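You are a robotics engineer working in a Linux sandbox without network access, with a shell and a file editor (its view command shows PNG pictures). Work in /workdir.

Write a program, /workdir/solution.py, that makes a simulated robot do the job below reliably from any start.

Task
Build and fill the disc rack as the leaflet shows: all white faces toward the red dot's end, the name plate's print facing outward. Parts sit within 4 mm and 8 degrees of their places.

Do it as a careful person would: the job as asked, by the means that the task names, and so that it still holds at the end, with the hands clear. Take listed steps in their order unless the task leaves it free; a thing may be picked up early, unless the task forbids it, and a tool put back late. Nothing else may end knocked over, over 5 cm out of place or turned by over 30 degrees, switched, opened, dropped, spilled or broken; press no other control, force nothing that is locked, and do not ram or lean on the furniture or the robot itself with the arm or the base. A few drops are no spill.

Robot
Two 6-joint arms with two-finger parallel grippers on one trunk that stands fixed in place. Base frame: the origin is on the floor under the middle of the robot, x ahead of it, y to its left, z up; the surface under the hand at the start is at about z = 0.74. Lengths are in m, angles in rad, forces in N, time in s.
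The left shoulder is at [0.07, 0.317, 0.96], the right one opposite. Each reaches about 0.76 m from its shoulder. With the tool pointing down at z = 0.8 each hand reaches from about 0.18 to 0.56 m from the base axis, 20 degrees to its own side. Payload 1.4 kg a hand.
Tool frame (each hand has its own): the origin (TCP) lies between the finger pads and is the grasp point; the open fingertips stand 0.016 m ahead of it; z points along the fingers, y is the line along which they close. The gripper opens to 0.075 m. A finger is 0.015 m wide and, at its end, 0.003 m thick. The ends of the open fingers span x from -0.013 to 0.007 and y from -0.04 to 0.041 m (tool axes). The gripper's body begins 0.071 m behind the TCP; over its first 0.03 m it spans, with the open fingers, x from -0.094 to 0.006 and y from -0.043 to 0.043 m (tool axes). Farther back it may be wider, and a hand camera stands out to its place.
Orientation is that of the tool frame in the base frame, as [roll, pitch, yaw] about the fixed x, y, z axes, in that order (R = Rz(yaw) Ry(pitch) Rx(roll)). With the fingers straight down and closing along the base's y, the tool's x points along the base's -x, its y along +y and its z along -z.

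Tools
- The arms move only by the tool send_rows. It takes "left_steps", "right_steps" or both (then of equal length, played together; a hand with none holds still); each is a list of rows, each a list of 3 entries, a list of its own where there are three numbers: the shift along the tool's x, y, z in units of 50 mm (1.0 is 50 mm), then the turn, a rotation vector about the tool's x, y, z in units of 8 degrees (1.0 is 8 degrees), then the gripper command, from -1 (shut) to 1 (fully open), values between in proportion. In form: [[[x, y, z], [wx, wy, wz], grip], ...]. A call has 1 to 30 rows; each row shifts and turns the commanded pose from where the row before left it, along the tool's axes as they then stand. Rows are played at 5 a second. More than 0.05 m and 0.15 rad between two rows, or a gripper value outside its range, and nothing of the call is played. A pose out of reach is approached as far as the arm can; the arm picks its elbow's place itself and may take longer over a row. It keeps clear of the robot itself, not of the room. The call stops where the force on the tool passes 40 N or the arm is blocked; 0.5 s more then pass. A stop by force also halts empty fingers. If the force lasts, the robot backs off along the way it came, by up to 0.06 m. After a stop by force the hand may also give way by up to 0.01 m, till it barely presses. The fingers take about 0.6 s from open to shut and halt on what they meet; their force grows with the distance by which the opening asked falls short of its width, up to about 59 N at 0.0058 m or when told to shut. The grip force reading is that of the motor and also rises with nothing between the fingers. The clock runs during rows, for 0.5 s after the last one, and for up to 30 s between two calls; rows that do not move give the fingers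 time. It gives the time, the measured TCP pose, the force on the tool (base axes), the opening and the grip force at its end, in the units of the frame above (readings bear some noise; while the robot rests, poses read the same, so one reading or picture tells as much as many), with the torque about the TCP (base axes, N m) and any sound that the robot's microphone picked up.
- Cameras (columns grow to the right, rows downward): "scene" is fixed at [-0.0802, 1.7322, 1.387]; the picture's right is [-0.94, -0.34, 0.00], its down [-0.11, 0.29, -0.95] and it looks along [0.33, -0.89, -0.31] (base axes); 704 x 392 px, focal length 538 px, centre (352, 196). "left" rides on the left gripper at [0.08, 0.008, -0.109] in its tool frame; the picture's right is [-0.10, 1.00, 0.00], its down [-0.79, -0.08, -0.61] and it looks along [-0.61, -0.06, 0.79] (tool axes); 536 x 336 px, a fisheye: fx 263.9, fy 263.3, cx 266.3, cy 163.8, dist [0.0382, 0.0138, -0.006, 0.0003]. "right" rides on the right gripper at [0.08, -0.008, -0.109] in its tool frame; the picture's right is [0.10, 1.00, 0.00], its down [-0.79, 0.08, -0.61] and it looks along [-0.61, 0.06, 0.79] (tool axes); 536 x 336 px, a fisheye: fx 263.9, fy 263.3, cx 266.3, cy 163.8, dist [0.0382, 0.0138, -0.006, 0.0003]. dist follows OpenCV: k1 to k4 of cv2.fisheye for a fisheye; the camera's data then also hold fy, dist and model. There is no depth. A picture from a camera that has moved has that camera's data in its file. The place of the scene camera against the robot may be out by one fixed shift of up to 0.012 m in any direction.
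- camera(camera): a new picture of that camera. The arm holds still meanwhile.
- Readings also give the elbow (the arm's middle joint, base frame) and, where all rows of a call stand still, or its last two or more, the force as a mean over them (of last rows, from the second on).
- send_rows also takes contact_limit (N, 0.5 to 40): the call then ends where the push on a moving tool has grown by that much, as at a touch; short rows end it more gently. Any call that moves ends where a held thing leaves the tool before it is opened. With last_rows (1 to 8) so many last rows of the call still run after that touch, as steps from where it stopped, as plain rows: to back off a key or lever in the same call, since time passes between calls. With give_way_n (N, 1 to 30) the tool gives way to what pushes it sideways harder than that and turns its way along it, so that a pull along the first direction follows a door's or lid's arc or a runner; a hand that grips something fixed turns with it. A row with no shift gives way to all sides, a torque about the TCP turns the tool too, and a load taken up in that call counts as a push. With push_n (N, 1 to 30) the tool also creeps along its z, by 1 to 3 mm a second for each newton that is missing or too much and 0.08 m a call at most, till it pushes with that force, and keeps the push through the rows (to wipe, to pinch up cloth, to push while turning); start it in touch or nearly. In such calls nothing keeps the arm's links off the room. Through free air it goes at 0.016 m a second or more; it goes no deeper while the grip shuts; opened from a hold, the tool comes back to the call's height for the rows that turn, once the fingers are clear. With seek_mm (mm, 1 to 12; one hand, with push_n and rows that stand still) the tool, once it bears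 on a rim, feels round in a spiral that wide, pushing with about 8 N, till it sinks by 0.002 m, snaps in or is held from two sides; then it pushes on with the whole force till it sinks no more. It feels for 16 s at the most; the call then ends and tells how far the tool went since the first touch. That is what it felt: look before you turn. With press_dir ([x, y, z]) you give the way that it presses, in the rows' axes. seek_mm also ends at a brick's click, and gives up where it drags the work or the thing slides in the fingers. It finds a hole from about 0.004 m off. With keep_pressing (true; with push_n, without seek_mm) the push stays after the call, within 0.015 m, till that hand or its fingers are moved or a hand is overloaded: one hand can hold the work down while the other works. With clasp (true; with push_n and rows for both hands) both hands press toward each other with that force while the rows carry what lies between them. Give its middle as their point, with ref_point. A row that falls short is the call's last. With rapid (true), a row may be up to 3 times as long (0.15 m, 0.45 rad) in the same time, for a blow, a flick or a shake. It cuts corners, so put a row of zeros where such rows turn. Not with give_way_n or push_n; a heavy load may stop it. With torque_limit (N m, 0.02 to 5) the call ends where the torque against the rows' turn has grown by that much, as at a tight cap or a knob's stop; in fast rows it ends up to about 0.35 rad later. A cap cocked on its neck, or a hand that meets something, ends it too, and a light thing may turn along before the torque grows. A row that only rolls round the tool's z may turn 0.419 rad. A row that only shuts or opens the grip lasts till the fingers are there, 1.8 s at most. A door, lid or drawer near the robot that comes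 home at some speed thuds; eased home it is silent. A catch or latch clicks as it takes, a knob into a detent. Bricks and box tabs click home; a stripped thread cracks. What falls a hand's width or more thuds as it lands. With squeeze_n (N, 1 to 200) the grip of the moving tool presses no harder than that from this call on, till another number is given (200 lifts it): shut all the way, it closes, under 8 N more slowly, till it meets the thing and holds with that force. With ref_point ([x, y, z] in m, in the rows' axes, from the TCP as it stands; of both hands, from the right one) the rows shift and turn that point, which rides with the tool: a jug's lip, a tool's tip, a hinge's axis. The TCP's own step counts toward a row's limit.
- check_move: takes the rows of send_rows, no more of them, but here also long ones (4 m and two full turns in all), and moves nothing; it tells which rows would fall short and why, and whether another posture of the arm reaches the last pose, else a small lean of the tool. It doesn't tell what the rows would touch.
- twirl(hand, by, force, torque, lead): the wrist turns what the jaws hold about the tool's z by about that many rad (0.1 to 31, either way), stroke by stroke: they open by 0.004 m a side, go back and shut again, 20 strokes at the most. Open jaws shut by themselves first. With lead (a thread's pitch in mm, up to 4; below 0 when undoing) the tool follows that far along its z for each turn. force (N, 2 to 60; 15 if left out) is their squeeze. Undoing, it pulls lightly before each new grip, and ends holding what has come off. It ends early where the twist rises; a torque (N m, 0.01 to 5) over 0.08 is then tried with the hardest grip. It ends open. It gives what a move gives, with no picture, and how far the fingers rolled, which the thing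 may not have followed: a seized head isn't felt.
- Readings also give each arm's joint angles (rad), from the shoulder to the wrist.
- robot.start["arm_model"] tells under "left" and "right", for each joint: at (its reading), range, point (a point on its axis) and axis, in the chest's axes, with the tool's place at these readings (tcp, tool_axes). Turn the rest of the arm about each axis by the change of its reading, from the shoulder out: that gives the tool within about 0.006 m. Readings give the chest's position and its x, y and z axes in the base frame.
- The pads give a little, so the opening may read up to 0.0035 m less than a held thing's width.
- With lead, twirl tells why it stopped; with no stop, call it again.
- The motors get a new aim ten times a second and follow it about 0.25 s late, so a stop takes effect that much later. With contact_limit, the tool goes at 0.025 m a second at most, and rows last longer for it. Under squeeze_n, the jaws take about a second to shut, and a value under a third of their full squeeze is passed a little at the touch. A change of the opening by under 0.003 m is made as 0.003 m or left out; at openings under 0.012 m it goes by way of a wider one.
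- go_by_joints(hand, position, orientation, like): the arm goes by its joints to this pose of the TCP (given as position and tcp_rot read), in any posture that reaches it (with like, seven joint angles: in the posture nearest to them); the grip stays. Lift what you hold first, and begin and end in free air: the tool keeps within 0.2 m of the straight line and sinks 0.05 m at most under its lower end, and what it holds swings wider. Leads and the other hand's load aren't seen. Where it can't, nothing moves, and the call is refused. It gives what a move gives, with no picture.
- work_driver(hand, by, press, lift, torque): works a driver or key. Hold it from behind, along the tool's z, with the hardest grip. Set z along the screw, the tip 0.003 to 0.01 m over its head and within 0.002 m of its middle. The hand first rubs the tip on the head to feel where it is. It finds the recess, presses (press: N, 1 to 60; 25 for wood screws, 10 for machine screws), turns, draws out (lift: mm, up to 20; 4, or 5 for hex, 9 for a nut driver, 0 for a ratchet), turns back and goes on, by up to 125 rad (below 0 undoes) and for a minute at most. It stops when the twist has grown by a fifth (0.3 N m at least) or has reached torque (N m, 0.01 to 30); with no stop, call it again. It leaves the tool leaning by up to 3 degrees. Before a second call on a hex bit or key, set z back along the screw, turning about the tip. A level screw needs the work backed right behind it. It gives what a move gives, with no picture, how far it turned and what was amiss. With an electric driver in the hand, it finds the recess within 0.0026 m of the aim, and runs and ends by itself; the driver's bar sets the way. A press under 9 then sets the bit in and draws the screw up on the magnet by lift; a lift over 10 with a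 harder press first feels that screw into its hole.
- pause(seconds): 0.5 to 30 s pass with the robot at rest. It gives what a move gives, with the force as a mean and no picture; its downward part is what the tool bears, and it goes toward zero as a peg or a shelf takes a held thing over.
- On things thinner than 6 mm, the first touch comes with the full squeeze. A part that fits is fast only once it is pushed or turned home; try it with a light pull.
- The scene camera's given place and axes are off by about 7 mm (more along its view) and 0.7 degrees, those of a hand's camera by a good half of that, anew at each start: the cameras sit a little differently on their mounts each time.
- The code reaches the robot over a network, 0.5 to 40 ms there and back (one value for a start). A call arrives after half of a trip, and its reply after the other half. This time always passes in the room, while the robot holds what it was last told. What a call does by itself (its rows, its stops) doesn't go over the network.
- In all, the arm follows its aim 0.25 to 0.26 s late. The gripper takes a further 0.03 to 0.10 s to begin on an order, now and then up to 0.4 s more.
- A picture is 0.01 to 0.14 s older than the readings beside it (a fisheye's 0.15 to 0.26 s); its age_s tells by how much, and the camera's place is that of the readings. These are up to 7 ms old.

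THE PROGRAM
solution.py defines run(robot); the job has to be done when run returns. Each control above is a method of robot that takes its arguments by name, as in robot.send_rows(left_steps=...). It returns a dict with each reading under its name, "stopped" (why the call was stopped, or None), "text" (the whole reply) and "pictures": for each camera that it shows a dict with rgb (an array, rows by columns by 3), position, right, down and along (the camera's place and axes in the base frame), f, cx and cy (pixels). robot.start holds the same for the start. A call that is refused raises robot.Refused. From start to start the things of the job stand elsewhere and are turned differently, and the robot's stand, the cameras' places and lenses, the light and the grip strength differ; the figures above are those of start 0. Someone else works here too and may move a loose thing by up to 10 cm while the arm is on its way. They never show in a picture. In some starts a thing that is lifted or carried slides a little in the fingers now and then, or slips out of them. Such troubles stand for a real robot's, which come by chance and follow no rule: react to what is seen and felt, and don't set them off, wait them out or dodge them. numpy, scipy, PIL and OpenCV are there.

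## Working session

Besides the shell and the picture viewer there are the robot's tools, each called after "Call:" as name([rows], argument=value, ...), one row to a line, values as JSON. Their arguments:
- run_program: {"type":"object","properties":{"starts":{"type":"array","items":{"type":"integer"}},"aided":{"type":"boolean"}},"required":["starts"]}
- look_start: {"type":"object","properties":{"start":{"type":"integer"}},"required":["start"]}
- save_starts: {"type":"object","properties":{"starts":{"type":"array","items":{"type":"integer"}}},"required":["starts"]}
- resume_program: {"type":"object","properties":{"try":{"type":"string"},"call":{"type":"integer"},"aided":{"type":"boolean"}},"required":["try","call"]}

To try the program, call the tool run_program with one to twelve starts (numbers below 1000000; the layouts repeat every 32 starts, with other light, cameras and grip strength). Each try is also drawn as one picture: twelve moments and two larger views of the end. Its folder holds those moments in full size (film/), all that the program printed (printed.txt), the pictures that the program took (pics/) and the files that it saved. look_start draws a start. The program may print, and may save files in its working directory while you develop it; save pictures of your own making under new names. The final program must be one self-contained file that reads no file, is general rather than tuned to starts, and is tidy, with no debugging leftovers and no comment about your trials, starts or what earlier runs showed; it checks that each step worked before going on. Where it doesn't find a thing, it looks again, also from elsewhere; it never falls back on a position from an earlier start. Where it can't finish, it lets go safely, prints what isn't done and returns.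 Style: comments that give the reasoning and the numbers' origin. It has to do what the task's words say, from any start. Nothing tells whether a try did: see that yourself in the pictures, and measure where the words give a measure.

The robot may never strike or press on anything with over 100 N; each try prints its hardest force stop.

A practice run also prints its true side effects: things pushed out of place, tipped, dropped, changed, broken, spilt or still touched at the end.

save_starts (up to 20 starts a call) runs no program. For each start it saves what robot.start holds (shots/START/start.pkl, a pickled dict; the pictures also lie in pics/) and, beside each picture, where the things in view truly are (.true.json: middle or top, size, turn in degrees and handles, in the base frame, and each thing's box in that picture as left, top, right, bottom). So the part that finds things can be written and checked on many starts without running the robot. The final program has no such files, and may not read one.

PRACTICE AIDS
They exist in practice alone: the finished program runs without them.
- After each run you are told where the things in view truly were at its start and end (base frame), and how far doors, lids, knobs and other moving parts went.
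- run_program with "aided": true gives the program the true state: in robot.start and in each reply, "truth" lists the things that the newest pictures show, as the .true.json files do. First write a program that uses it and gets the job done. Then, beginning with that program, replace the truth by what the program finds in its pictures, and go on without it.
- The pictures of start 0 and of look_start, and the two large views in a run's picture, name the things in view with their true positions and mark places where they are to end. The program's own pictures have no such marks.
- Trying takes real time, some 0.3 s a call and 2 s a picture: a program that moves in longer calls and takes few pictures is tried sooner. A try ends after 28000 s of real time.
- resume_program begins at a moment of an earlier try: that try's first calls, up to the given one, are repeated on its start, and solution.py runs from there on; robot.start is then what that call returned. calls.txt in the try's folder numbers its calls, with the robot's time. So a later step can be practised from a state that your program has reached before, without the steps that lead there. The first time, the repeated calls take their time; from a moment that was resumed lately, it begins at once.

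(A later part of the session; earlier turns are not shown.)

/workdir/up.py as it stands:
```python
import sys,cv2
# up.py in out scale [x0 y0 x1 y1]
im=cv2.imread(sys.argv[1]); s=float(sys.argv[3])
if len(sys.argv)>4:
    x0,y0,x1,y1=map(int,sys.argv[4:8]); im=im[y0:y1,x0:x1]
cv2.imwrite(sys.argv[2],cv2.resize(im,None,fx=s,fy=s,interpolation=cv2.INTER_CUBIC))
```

```bash
cd /workdir; cat > summ.py <<'E'
import json,glob,pickle,numpy as np,sys
for s in range(32):
    th={}
    for f in glob.glob(f'shots/{s}/pics/*.true.json'):
        for t in json.load(open(f))['things']:
            th[(t['name'],tuple(t['centre']))]=t
    if not th: continue
    d=pickle.load(open(f'shots/{s}/start.pkl','rb'))
    print('==',s,'L',d['left_position'],'R',d['right_position'],'chest',d['chest position'],'scene',d['pictures']['scene']['position'])
    ds=[];dv=[]
    for t in th.values():
        if t['name']=='show disc': ds.append((t['centre'][0],t['centre'][1],'W' if t['tilt'] else 'B')); sz=t['size']
        elif t['name']=='divider': dv.append(t['centre']+[t['yaw']]); sd=t['size']
        else: print('  ',t['name'],t['centre'],t['size'],t['yaw'],t['tilt'])
    print('   div',len(dv),np.mean(dv,0).round(3),sd)
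    print('   discs',len(ds),sz,ds)
E
python3 summ.py
python3 -c "
import cv2,numpy as np
for c,n in (('scene',3),('right',4),('left',4)):
    ims=[cv2.imread(f'shots/{s}/pics/000_{c}.png') for s in range(1,13)]
    h=max(i.shape[0] for i in ims);w=max(i.shape[1] for i in ims)
    ims=[cv2.resize(i,(w,h)) for i in ims]
    cv2.imwrite(f'v/m_{c}.png',np.vstack([np.hstack(ims[i:i+n]) for i in range(0,12,n)]))
"
```

```text
== 0 L [0.161, 0.5489, 1.0303] R [0.2713, 0.0275, 0.9667] chest [-0.0001, -0.0, 0.9599] scene [-0.0802  1.7322  1.387 ]
   rack plinth [0.496, 0.232, 0.761] [0.28, 0.11, 0.042] -103.0 0
   rack rail [0.295, 0.183, 0.764] [0.236, 0.04, 0.048] 71.0 0
   name plate [0.521, 0.592, 0.761] [0.08, 0.004, 0.03] -52.0 0
   div 7 [  0.444   0.542   0.767 -52.   ] [0.008, 0.03, 0.042]
   discs 6 [0.044, 0.044, 0.01] [(0.477, -0.176, 'B'), (0.32, -0.074, 'W'), (0.357, 0.014, 'B'), (0.427, 0.025, 'W'), (0.411, -0.088, 'W'), (0.271, 0.019, 'B')]
== 1 L [0.1758, 0.5336, 0.9656] R [0.3096, -0.3652, 0.9633] chest [-0.0, -0.0002, 0.96] scene [0.2064 1.0007 1.0599]
   rack plinth [0.491, 0.236, 0.761] [0.28, 0.11, 0.042] -102.0 0
   rack rail [0.28, 0.29, 0.764] [0.236, 0.04, 0.048] -37.0 0
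   name plate [0.528, 0.516, 0.761] [0.08, 0.004, 0.03] -79.0 0
   div 7 [  0.437   0.506   0.767 -79.   ] [0.008, 0.03, 0.042]
   discs 6 [0.044, 0.044, 0.01] [(0.257, -0.067, 'B'), (0.245, 0.012, 'W'), (0.597, -0.099, 'B'), (0.398, 0.021, 'W'), (0.498, -0.046, 'W'), (0.491, -0.188, 'B')]
== 2 L [0.2875, 0.2702, 0.9649] R [0.2724, 0.0272, 0.9657] chest [0.0, -0.0001, 0.9599] scene [0.0973 1.0032 1.1805]
   rack plinth [0.457, 0.213, 0.761] [0.28, 0.11, 0.042] -93.0 0
   rack rail [0.355, 0.23, 0.764] [0.236, 0.04, 0.048] -90.0 0
   name plate [0.506, 0.534, 0.761] [0.08, 0.004, 0.03] -96.0 0
   div 7 [  0.415   0.551   0.767 -96.   ] [0.008, 0.03, 0.042]
   discs 6 [0.044, 0.044, 0.01] [(0.258, 0.226, 'B'), (0.34, -0.008, 'W'), (0.563, -0.12, 'B'), (0.445, 0.014, 'W'), (0.37, -0.094, 'W'), (0.624, -0.028, 'B')]
== 3 L [0.3015, 0.3263, 0.9972] R [0.3122, -0.3587, 0.9863] chest [0.0001, -0.0, 0.96] scene [-0.0575  0.8431  1.2239]
   rack plinth [0.566, 0.237, 0.761] [0.28, 0.11, 0.042] -101.0 0
   rack rail [0.346, 0.27, 0.764] [0.236, 0.04, 0.048] -66.0 0
   name plate [0.47, 0.489, 0.761] [0.08, 0.004, 0.03] -96.0 0
   div 7 [  0.38    0.507   0.767 -96.   ] [0.008, 0.03, 0.042]
   discs 6 [0.044, 0.044, 0.01] [(0.289, 0.062, 'B'), (0.392, 0.073, 'W'), (0.284, -0.109, 'B'), (0.467, 0.02, 'W'), (0.494, -0.053, 'W'), (0.391, -0.235, 'B')]
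== 4 L [0.1879, 0.5274, 0.9974] R [0.3065, -0.3774, 0.9655] chest [0.0001, 0.0001, 0.9599] scene [0.1554 1.2913 1.3236]
   rack plinth [0.618, 0.208, 0.761] [0.28, 0.11, 0.042] -104.0 0
   rack rail [0.415, 0.208, 0.764] [0.236, 0.04, 0.048] -100.0 0
   name plate [0.559, 0.513, 0.761] [0.08, 0.004, 0.03] -80.0 0
   div 7 [  0.467   0.505   0.767 -80.   ] [0.008, 0.03, 0.042]
   discs 6 [0.044, 0.044, 0.01] [(0.68, 0.0, 'B'), (0.448, -0.065, 'W'), (0.333, -0.142, 'B'), (0.492, 0.014, 'W'), (0.602, -0.081, 'W'), (0.458, -0.204, 'B')]
== 5 L [0.1814, 0.532, 0.9663] R [0.3088, -0.3716, 0.9636] chest [-0.0, 0.0002, 0.96] scene [ 0.1604 -0.0224  1.8402]
   rack plinth [0.504, 0.235, 0.761] [0.28, 0.11, 0.042] 91.0 0
   rack rail [0.295, 0.163, 0.764] [0.236, 0.04, 0.048] -148.0 0
   name plate [0.563, 0.535, 0.761] [0.08, 0.004, 0.03] -76.0 0
   div 7 [  0.473   0.52    0.767 -76.   ] [0.008, 0.03, 0.042]
   discs 6 [0.044, 0.044, 0.01] [(0.246, -0.037, 'B'), (0.335, -0.045, 'W'), (0.525, -0.172, 'B'), (0.426, 0.025, 'W'), (0.469, -0.076, 'W'), (0.408, -0.226, 'B')]
== 6 L [0.1758, 0.5331, 0.9944] R [0.2723, 0.0317, 0.9657] chest [0.0001, 0.0, 0.9601] scene [0.2565 0.9506 1.2535]
   rack plinth [0.461, 0.171, 0.761] [0.28, 0.11, 0.042] -93.0 0
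   rack rail [0.288, 0.285, 0.764] [0.236, 0.04, 0.048] -50.0 0
   name plate [0.55, 0.453, 0.761] [0.08, 0.004, 0.03] -92.0 0
   div 7 [  0.458   0.464   0.767 -92.   ] [0.008, 0.03, 0.042]
   discs 6 [0.044, 0.044, 0.01] [(0.571, 0.169, 'B'), (0.364, -0.091, 'W'), (0.346, 0.058, 'B'), (0.386, -0.013, 'W'), (0.448, -0.017, 'W'), (0.46, -0.147, 'B')]
== 7 L [0.1664, 0.5362, 1.0005] R [0.3129, -0.3562, 0.9638] chest [0.0, -0.0001, 0.9598] scene [-0.1186 -1.0761  1.1329]
   rack plinth [0.505, 0.232, 0.761] [0.28, 0.11, 0.042] 93.0 0
   rack rail [0.327, 0.296, 0.764] [0.236, 0.04, 0.048] 134.0 0
   name plate [0.596, 0.522, 0.761] [0.08, 0.004, 0.03] -77.0 0
   div 7 [  0.505   0.508   0.767 -77.   ] [0.008, 0.03, 0.042]
   discs 6 [0.044, 0.044, 0.01] [(0.625, -0.232, 'B'), (0.405, -0.016, 'W'), (0.376, 0.078, 'B'), (0.524, 0.036, 'W'), (0.39, -0.109, 'W'), (0.311, -0.115, 'B')]
== 8 L [0.3212, 0.2961, 0.9906] R [0.2973, -0.402, 0.963] chest [0.0001, 0.0, 0.9599] scene [0.2819 0.8634 1.2698]
   rack plinth [0.516, 0.105, 0.761] [0.28, 0.11, 0.042] -86.0 0
   rack rail [0.323, 0.18, 0.764] [0.236, 0.04, 0.048] -48.0 0
   name plate [0.558, 0.417, 0.761] [0.08, 0.004, 0.03] -77.0 0
   div 7 [  0.467   0.403   0.767 -77.   ] [0.008, 0.03, 0.042]
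   discs 6 [0.044, 0.044, 0.01] [(0.748, -0.266, 'B'), (0.411, -0.151, 'W'), (0.333, 0.024, 'B'), (0.492, -0.088, 'W'), (0.508, -0.214, 'W'), (0.398, -0.051, 'B')]
== 9 L [0.3257, 0.3971, 0.9665] R [0.2734, 0.006, 0.9667] chest [0.0001, -0.0, 0.9599] scene [ 0.0731 -0.6418  1.1949]
   rack plinth [0.422, 0.23, 0.761] [0.28, 0.11, 0.042] -91.0 0
   rack rail [0.222, 0.202, 0.764] [0.236, 0.04, 0.048] -121.0 0
   name plate [0.455, 0.52, 0.761] [0.08, 0.004, 0.03] -72.0 0
   div 7 [  0.366   0.499   0.767 -72.   ] [0.008, 0.03, 0.042]
   discs 6 [0.044, 0.044, 0.01] [(0.254, -0.019, 'B'), (0.18, -0.032, 'W'), (0.369, -0.186, 'B'), (0.401, 0.021, 'W'), (0.343, -0.096, 'W'), (0.24, -0.159, 'B')]
== 10 L [0.1679, 0.5411, 0.9649] R [0.272, 0.0296, 0.9658] chest [0.0002, 0.0001, 0.9602] scene [0.3077 1.013  1.1131]
   rack plinth [0.513, 0.17, 0.761] [0.28, 0.11, 0.042] -95.0 0
   rack rail [0.293, 0.245, 0.764] [0.236, 0.04, 0.048] -132.0 0
   name plate [0.487, 0.469, 0.761] [0.08, 0.004, 0.03] -98.0 0
   div 7 [  0.398   0.489   0.767 -98.   ] [0.008, 0.03, 0.042]
   discs 6 [0.044, 0.044, 0.01] [(0.51, -0.145, 'B'), (0.373, 0.016, 'W'), (0.262, 0.089, 'B'), (0.448, -0.016, 'W'), (0.374, -0.12, 'W'), (0.229, -0.178, 'B')]
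== 11 L [0.159, 0.5432, 0.9653] R [0.3143, -0.3478, 0.9612] chest [-0.0, 0.0002, 0.9601] scene [ 0.0316 -0.6744  1.1753]
   rack plinth [0.575, 0.28, 0.761] [0.28, 0.11, 0.042] -90.0 0
   rack rail [0.409, 0.293, 0.764] [0.236, 0.04, 0.048] 66.0 0
   name plate [0.52, 0.535, 0.761] [0.08, 0.004, 0.03] -102.0 0
   div 7 [   0.432    0.561    0.767 -102.   ] [0.008, 0.03, 0.042]
   discs 6 [0.044, 0.044, 0.01] [(0.53, -0.122, 'B'), (0.394, -0.012, 'W'), (0.349, 0.125, 'B'), (0.439, 0.121, 'W'), (0.49, 0.019, 'W'), (0.414, -0.088, 'B')]
== 12 L [0.2571, 0.2994, 1.0258] R [0.3146, -0.3482, 0.9637] chest [0.0002, 0.0002, 0.96] scene [-0.0511  0.9729  1.2233]
   rack plinth [0.48, 0.303, 0.761] [0.28, 0.11, 0.042] 80.0 0
   rack rail [0.308, 0.323, 0.764] [0.236, 0.04, 0.048] 111.0 0
   name plate [0.418, 0.597, 0.761] [0.08, 0.004, 0.03] -72.0 0
   div 7 [  0.328   0.576   0.767 -72.   ] [0.008, 0.03, 0.042]
   discs 6 [0.044, 0.044, 0.01] [(0.298, 0.103, 'B'), (0.304, 0.023, 'W'), (0.22, 0.025, 'B'), (0.422, 0.101, 'W'), (0.449, 0.014, 'W'), (0.639, 0.001, 'B')]
== 13 L [0.3298, 0.2171, 0.9654] R [0.2924, -0.4141, 0.963] chest [0.0002, 0.0001, 0.9601] scene [0.1823 0.8515 1.0817]
   rack plinth [0.655, 0.172, 0.761] [0.28, 0.11, 0.042] -92.0 0
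   rack rail [0.444, 0.154, 0.764] [0.236, 0.04, 0.048] 32.0 0
   name plate [0.513, 0.386, 0.761] [0.08, 0.004, 0.03] -74.0 0
   div 7 [  0.423   0.369   0.767 -74.   ] [0.008, 0.03, 0.042]
   discs 6 [0.044, 0.044, 0.01] [(0.37, -0.012, 'B'), (0.504, -0.102, 'W'), (0.414, -0.278, 'B'), (0.489, 0.031, 'W'), (0.628, -0.107, 'W'), (0.573, -0.334, 'B')]
== 14 L [0.2962, 0.31, 1.0324] R [0.3084, -0.3651, 0.9628] chest [0.0, 0.0001, 0.96] scene [-0.2202  1.2177  1.2692]
   rack plinth [0.508, 0.211, 0.761] [0.28, 0.11, 0.042] -107.0 0
   rack rail [0.298, 0.272, 0.764] [0.236, 0.04, 0.048] -107.0 0
   name plate [0.488, 0.562, 0.761] [0.08, 0.004, 0.03] -72.0 0
   div 7 [  0.398   0.541   0.767 -72.   ] [0.008, 0.03, 0.042]
   discs 6 [0.044, 0.044, 0.01] [(0.542, -0.117, 'B'), (0.34, 0.011, 'W'), (0.354, -0.209, 'B'), (0.421, 0.017, 'W'), (0.36, -0.088, 'W'), (0.313, 0.085, 'B')]
== 15 L [0.2186, 0.5068, 0.9654] R [0.2916, -0.4109, 0.9623] chest [-0.0, -0.0002, 0.9601] scene [-0.0462 -0.7303  1.141 ]
   rack plinth [0.52, 0.16, 0.761] [0.28, 0.11, 0.042] -94.0 0
   rack rail [0.317, 0.266, 0.764] [0.236, 0.04, 0.048] -129.0 0
   name plate [0.588, 0.404, 0.761] [0.08, 0.004, 0.03] -105.0 0
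   div 7 [   0.502    0.436    0.767 -105.   ] [0.008, 0.03, 0.042]
   discs 6 [0.044, 0.044, 0.01] [(0.411, -0.092, 'B'), (0.288, -0.067, 'W'), (0.4, -0.302, 'B'), (0.503, -0.037, 'W'), (0.43, -0.192, 'W'), (0.516, -0.256, 'B')]
== 16 L [0.3189, 0.3015, 0.965] R [0.2723, -0.0058, 0.9657] chest [0.0001, -0.0001, 0.96] scene [ 0.0659 -0.7026  1.0534]
   rack plinth [0.493, 0.187, 0.761] [0.28, 0.11, 0.042] -104.0 0
   rack rail [0.295, 0.197, 0.764] [0.236, 0.04, 0.048] 118.0 0
   name plate [0.451, 0.472, 0.761] [0.08, 0.004, 0.03] -79.0 0
   div 7 [  0.36    0.462   0.767 -79.   ] [0.008, 0.03, 0.042]
   discs 6 [0.044, 0.044, 0.01] [(0.465, -0.233, 'B'), (0.391, -0.113, 'W'), (0.299, -0.212, 'B'), (0.491, -0.012, 'W'), (0.536, -0.125, 'W'), (0.275, 0.005, 'B')]
== 17 L [0.214, 0.5111, 0.9648] R [0.2726, -0.0208, 0.9655] chest [-0.0, 0.0001, 0.9599] scene [0.1462 0.0523 1.8563]
   rack plinth [0.458, 0.109, 0.761] [0.28, 0.11, 0.042] -75.0 0
   rack rail [0.296, 0.402, 0.764] [0.236, 0.04, 0.048] 75.0 0
   name plate [0.556, 0.379, 0.761] [0.08, 0.004, 0.03] -99.0 0
   div 7 [  0.466   0.401   0.767 -99.   ] [0.008, 0.03, 0.042]
   discs 6 [0.044, 0.044, 0.01] [(0.199, -0.059, 'B'), (0.371, -0.147, 'W'), (0.213, -0.193, 'B'), (0.442, -0.099, 'W'), (0.463, -0.178, 'W'), (0.333, -0.308, 'B')]
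== 18 L [0.2751, 0.4417, 1.0094] R [0.362, -0.2343, 0.9666] chest [-0.0001, 0.0002, 0.9601] scene [0.994  1.0373 1.1522]
   rack plinth [0.625, -0.082, 0.761] [0.28, 0.11, 0.042] 46.0 0
   rack rail [0.445, -0.042, 0.764] [0.236, 0.04, 0.048] -136.0 0
   name plate [0.644, 0.064, 0.761] [0.08, 0.004, 0.03] -136.0 0
   div 7 [ 5.86e-01  1.35e-01  7.67e-01 -1.36e+02] [0.008, 0.03, 0.042]
   discs 6 [0.044, 0.044, 0.01] [(0.286, -0.388, 'B'), (0.247, -0.232, 'W'), (0.261, -0.029, 'B'), (0.436, -0.153, 'W'), (0.354, -0.343, 'W'), (0.514, -0.416, 'B')]
== 19 L [0.3625, 0.2203, 0.9661] R [0.2881, -0.4185, 0.9659] chest [0.0001, 0.0, 0.9598] scene [0.2295 0.867  1.1905]
   rack plinth [0.565, 0.102, 0.761] [0.28, 0.11, 0.042] 90.0 0
   rack rail [0.456, 0.19, 0.764] [0.236, 0.04, 0.048] -93.0 0
   name plate [0.534, 0.413, 0.761] [0.08, 0.004, 0.03] -88.0 0
   div 7 [  0.442   0.417   0.767 -88.   ] [0.008, 0.03, 0.042]
   discs 6 [0.044, 0.044, 0.01] [(0.369, 0.176, 'B'), (0.419, -0.13, 'W'), (0.603, -0.257, 'B'), (0.378, 0.021, 'W'), (0.488, -0.129, 'W'), (0.267, -0.142, 'B')]
== 20 L [0.3123, 0.2389, 0.9654] R [0.2972, -0.3989, 0.986] chest [0.0, 0.0002, 0.9601] scene [0.1028 0.8557 1.1437]
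   rack plinth [0.603, 0.171, 0.761] [0.28, 0.11, 0.042] -97.0 0
   rack rail [0.41, 0.155, 0.764] [0.236, 0.04, 0.048] -45.0 0
   name plate [0.548, 0.442, 0.761] [0.08, 0.004, 0.03] -84.0 0
   div 7 [  0.456   0.44    0.767 -84.   ] [0.008, 0.03, 0.042]
   discs 6 [0.044, 0.044, 0.01] [(0.37, 0.009, 'B'), (0.424, -0.072, 'W'), (0.63, -0.147, 'B'), (0.507, -0.024, 'W'), (0.482, -0.142, 'W'), (0.725, -0.068, 'B')]
== 21 L [0.302, 0.2562, 0.9974] R [0.2962, -0.3996, 0.966] chest [0.0, 0.0001, 0.9601] scene [0.0148 0.8411 1.1777]
   rack plinth [0.498, 0.107, 0.761] [0.28, 0.11, 0.042] 89.0 0
   rack rail [0.318, 0.184, 0.764] [0.236, 0.04, 0.048] -99.0 0
   name plate [0.519, 0.405, 0.761] [0.08, 0.004, 0.03] -120.0 0
   div 7 [   0.443    0.458    0.767 -120.   ] [0.008, 0.03, 0.042]
   discs 6 [0.044, 0.044, 0.01] [(0.617, -0.234, 'B'), (0.359, -0.033, 'W'), (0.395, -0.196, 'B'), (0.418, -0.107, 'W'), (0.513, -0.208, 'W'), (0.606, -0.164, 'B')]
```

View /workdir/v/m_scene.png

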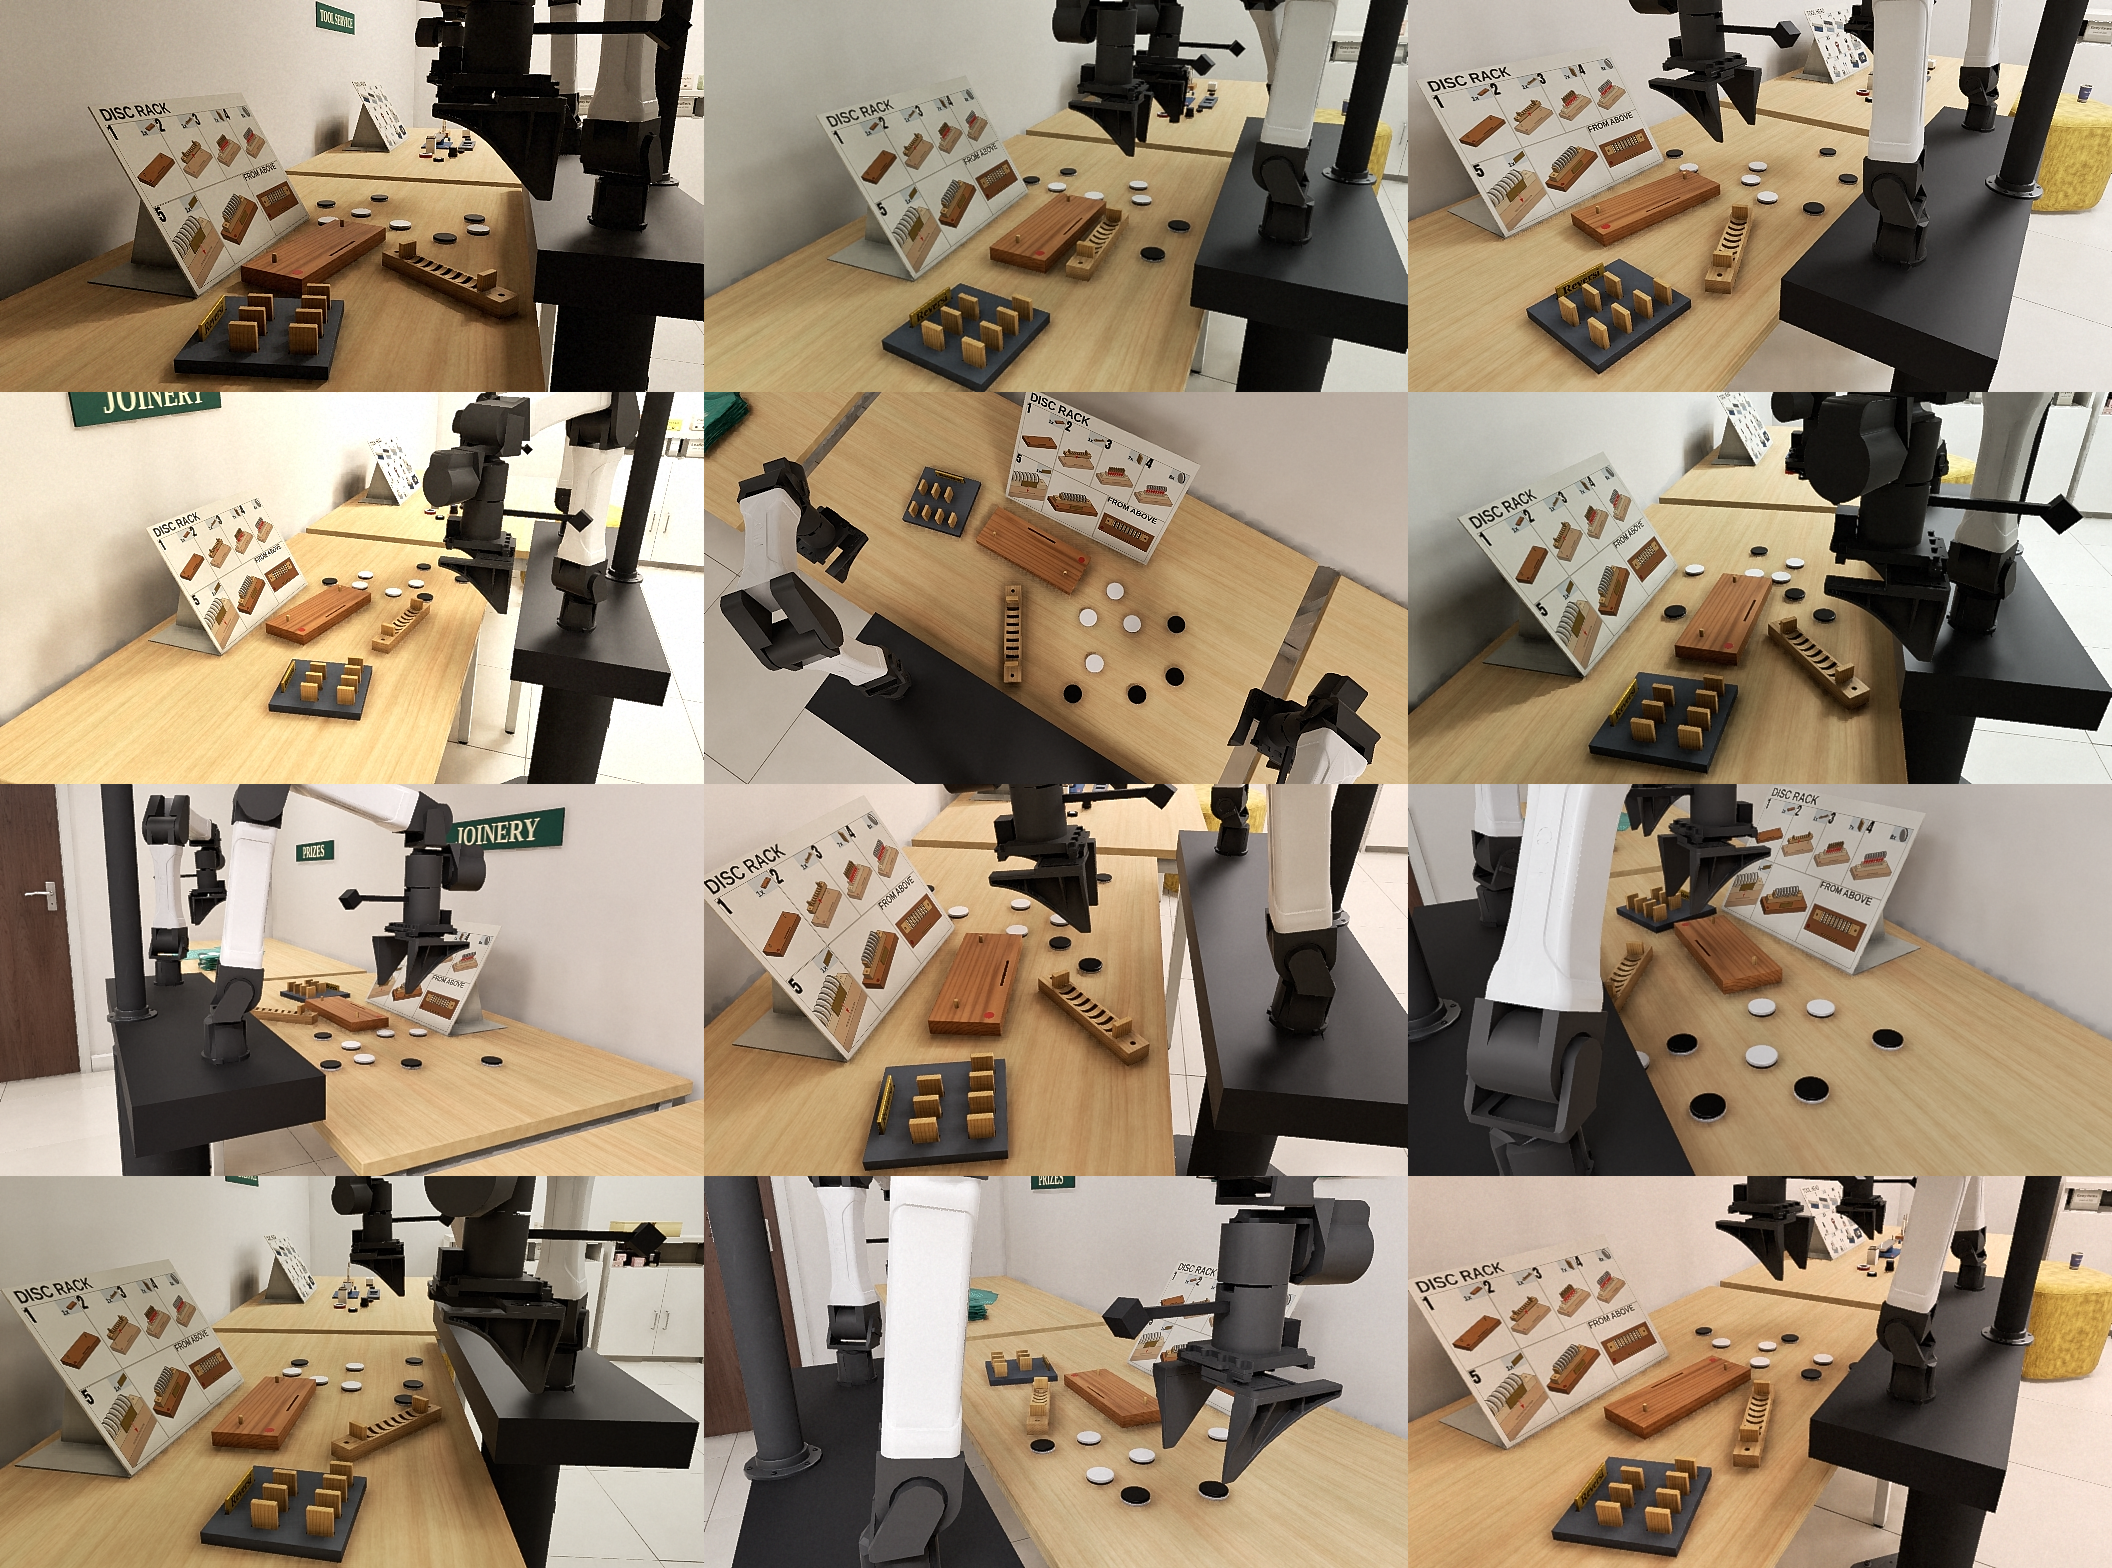

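View /workdir/v/m_right.png

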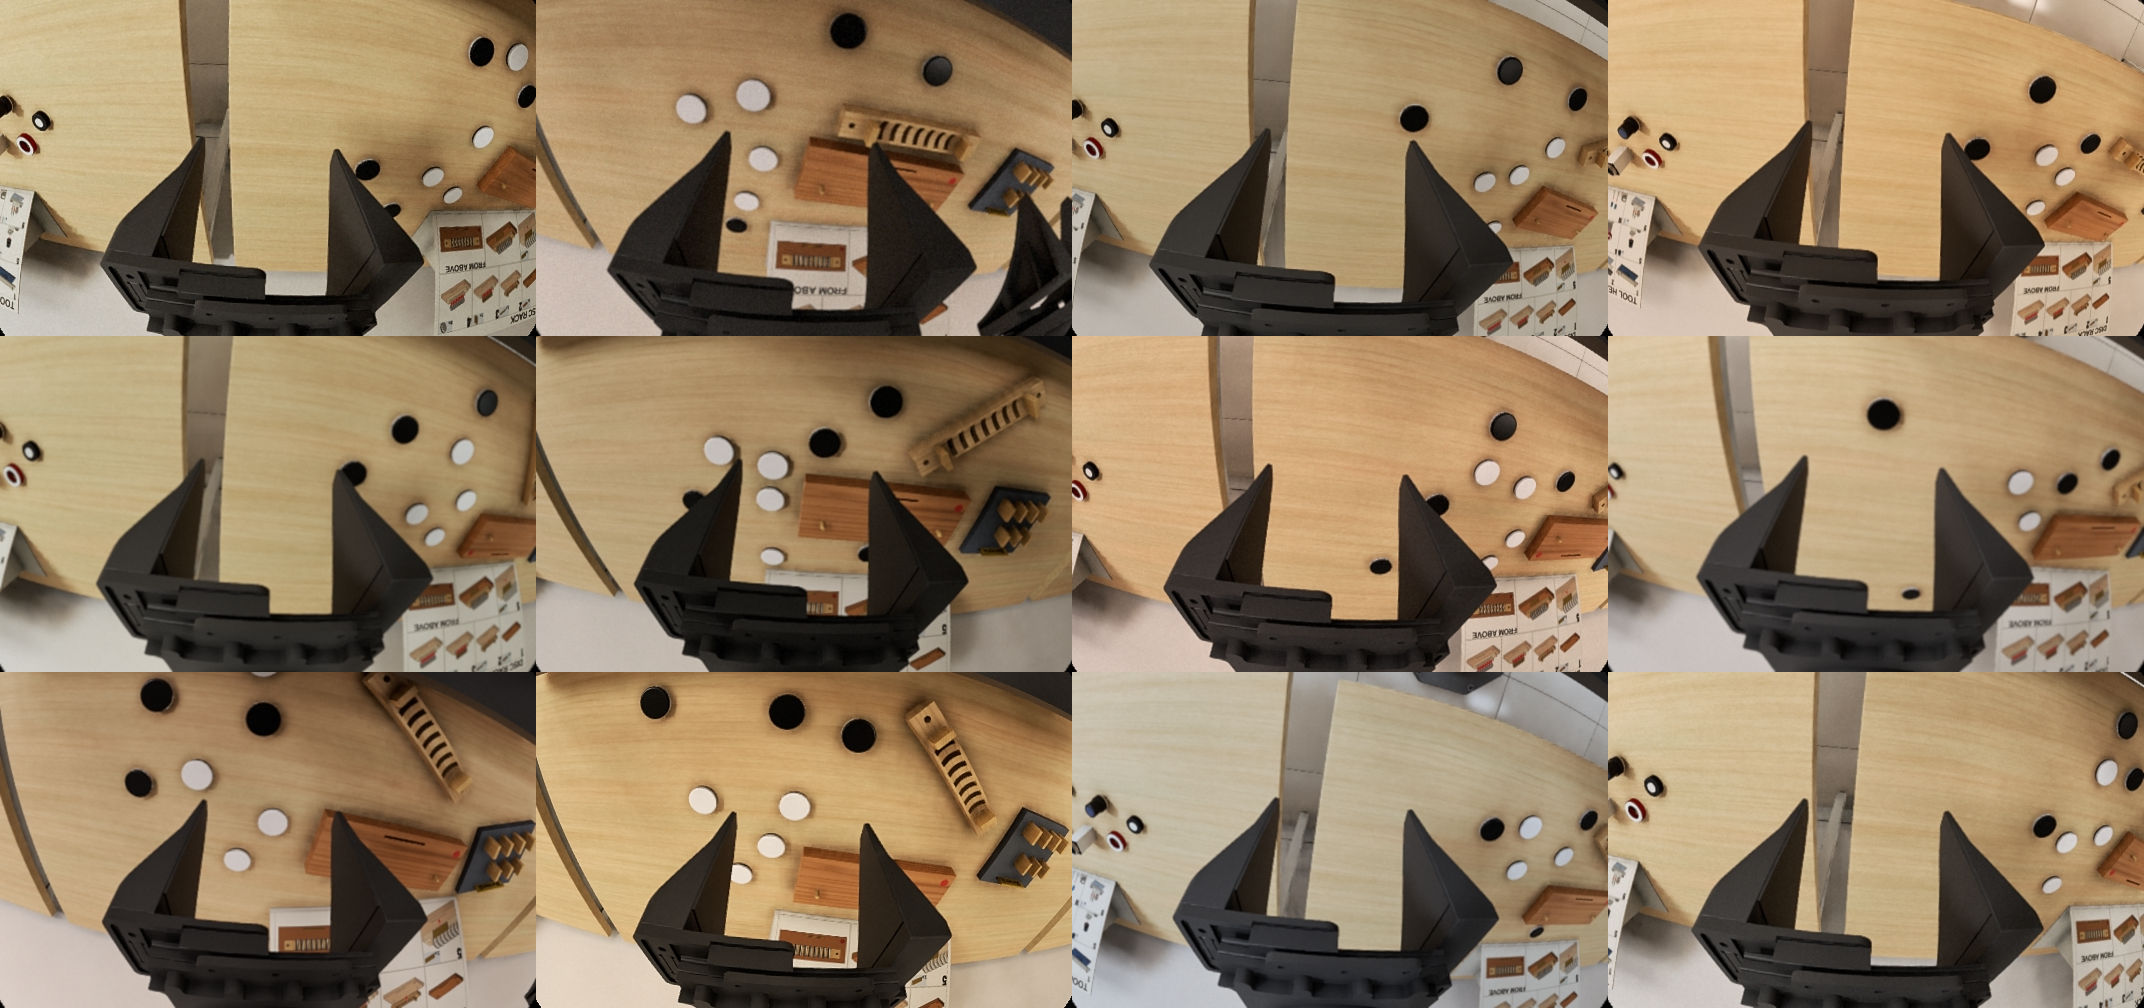

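```bash
cd /workdir; python3 -c "
import cv2,numpy as np
ims=[cv2.imread(f'shots/{s}/pics/000_scene.png') for s in range(13,22)]
cv2.imwrite(f'v/m_scene.png',np.vstack([np.hstack(ims[i:i+3]) for i in range(0,9,3)]))
"; python3 up.py shots/8/pics/000_scene.png v/a.png 5 0 0 280 290
```

```text
(no output)
```

View /workdir/v/m_scene.png

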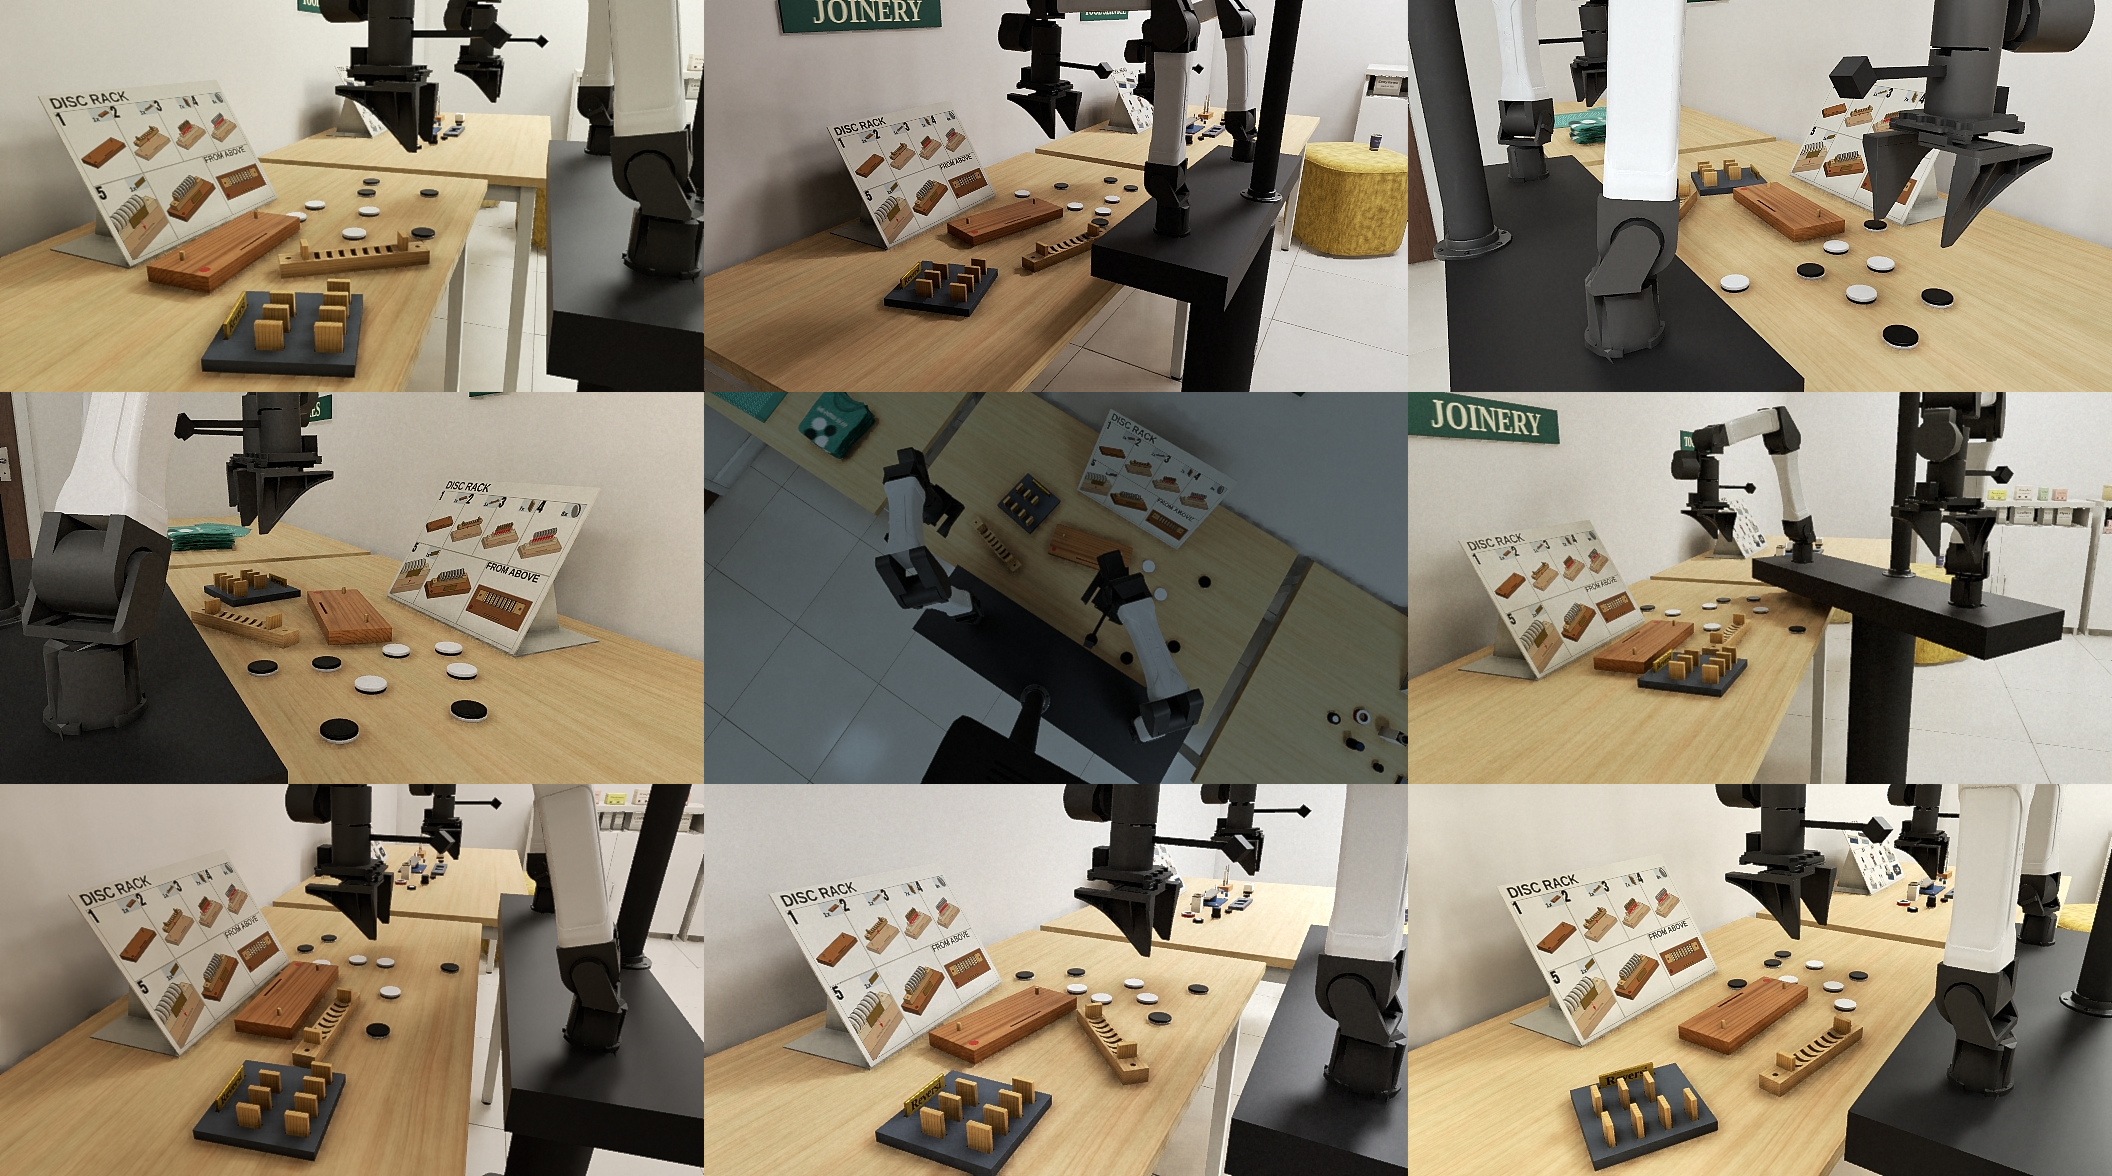

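View /workdir/v/a.png

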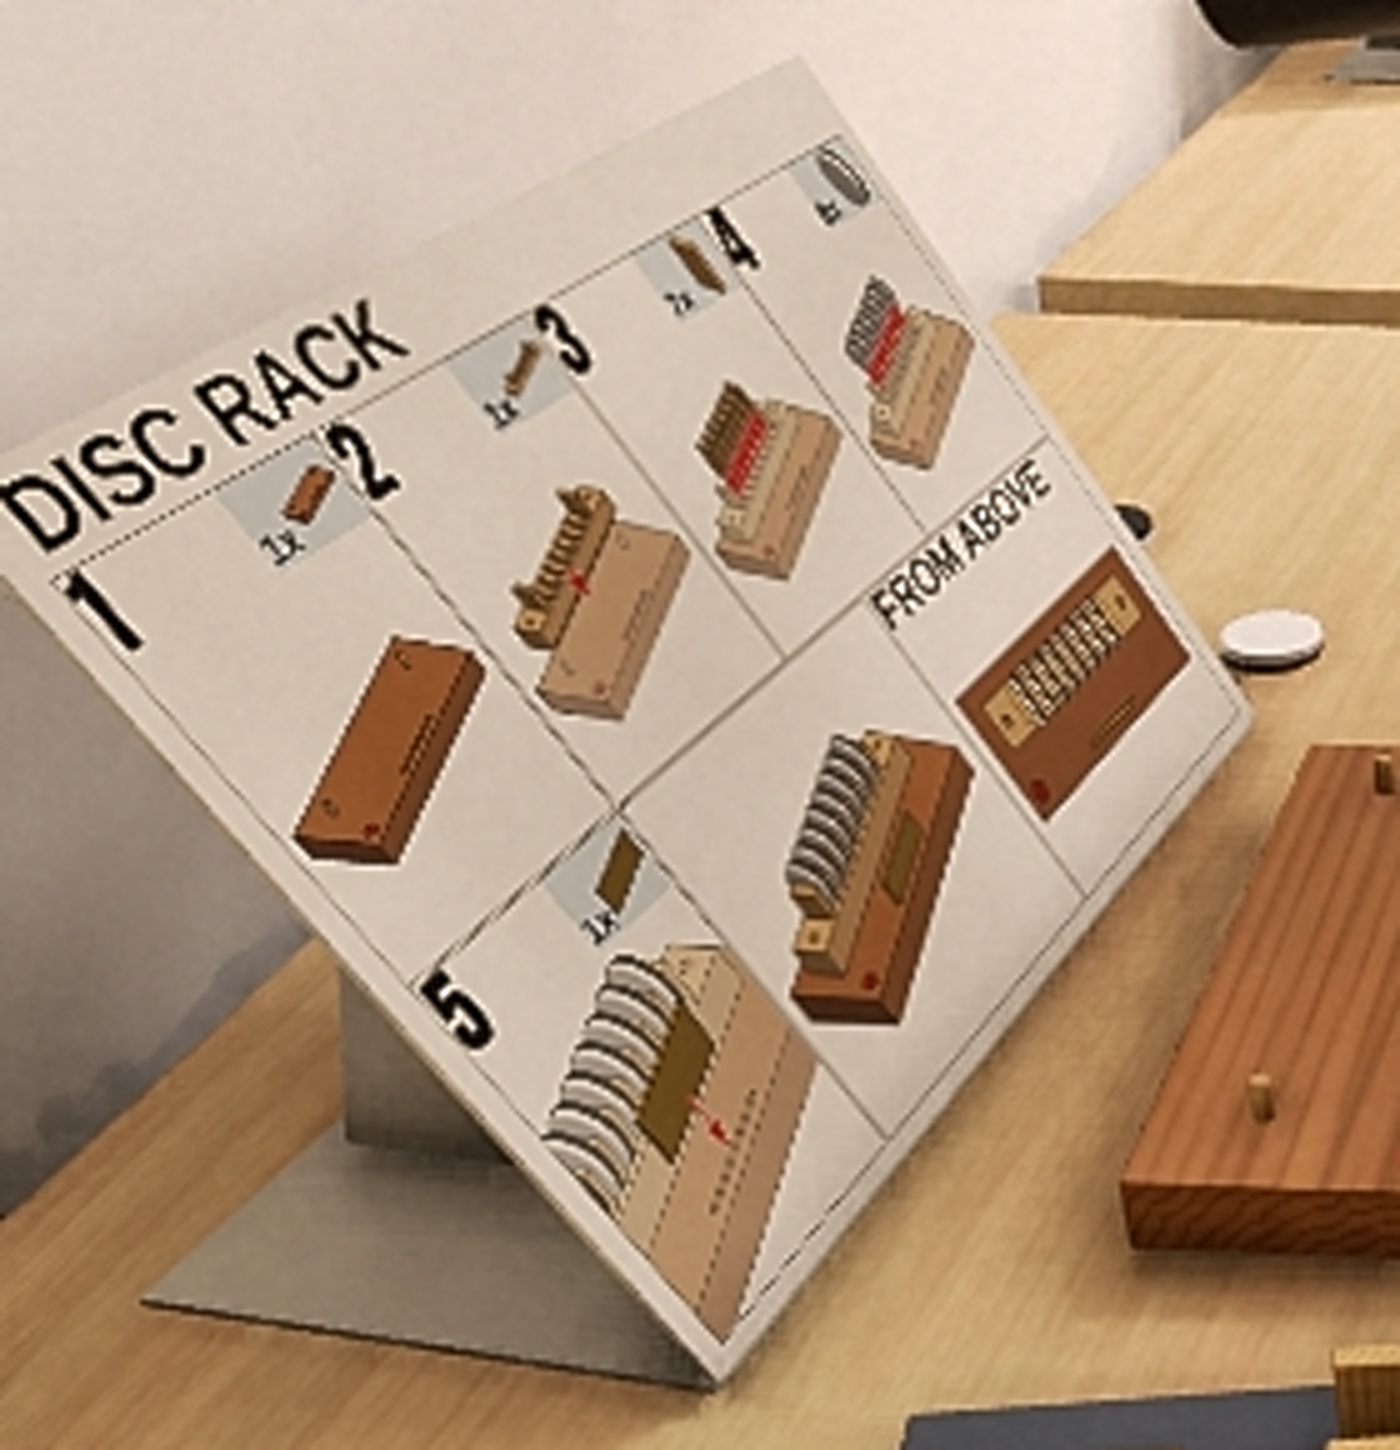

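```bash
cd /workdir; cat > solution.py <<'E'
import time, os, sys, pickle
import numpy as np
def run(robot):
    print(os.getcwd(), os.cpu_count(), sys.version, [a for a in dir(robot) if not a.startswith('_')])
    t=time.time()
    r=robot.send_rows(left_steps=[[[-0.5,-0.4,0],[0,0,0],1]]*8)
    print(time.time()-t, list(r.keys()), type(r['pictures'])); print(r['text'])
    t=time.time()
    r=robot.camera(camera='left')
    print(time.time()-t, list(r.keys())); print(r['text'])
    t=time.time()
    r=robot.pause(seconds=0.5)
    print(time.time()-t, list(r.keys())); print(r['text'])
    t=time.time()
    r=robot.check_move(left_steps=[[[-1,0,0],[0,0,0],1]]*8)
    print(time.time()-t, list(r.keys())); print(r['text'])
    t=time.time()
    r=robot.go_by_joints(hand='left',position=[0.4,0.3,0.92],orientation=[3.1416,0,3.1416])
    print(time.time()-t, list(r.keys())); print(r['text'])
    t=time.time()
    r=robot.send_rows(left_steps=[[[0,0,0],[0,0,0],1]]*30)
    print(time.time()-t); print(r['text'])
    r=robot.camera(camera='left')
    print(r.get('truth'))
    t=time.time(); a=np.random.rand(500,500)
    for i in range(20): a@a
    s=0
    for i in range(3000000): s+=i
    print('cpu',time.time()-t)
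E
python3 -c "
import time,numpy as np
t=time.time(); a=np.random.rand(500,500)
for i in range(20): a@a
def f():
    s=0
    for i in range(3000000): s+=i
f()
print('cpu',time.time()-t)"; pip list 2>/dev/null | head -40
```

```text
cpu 0.1263887882232666
```

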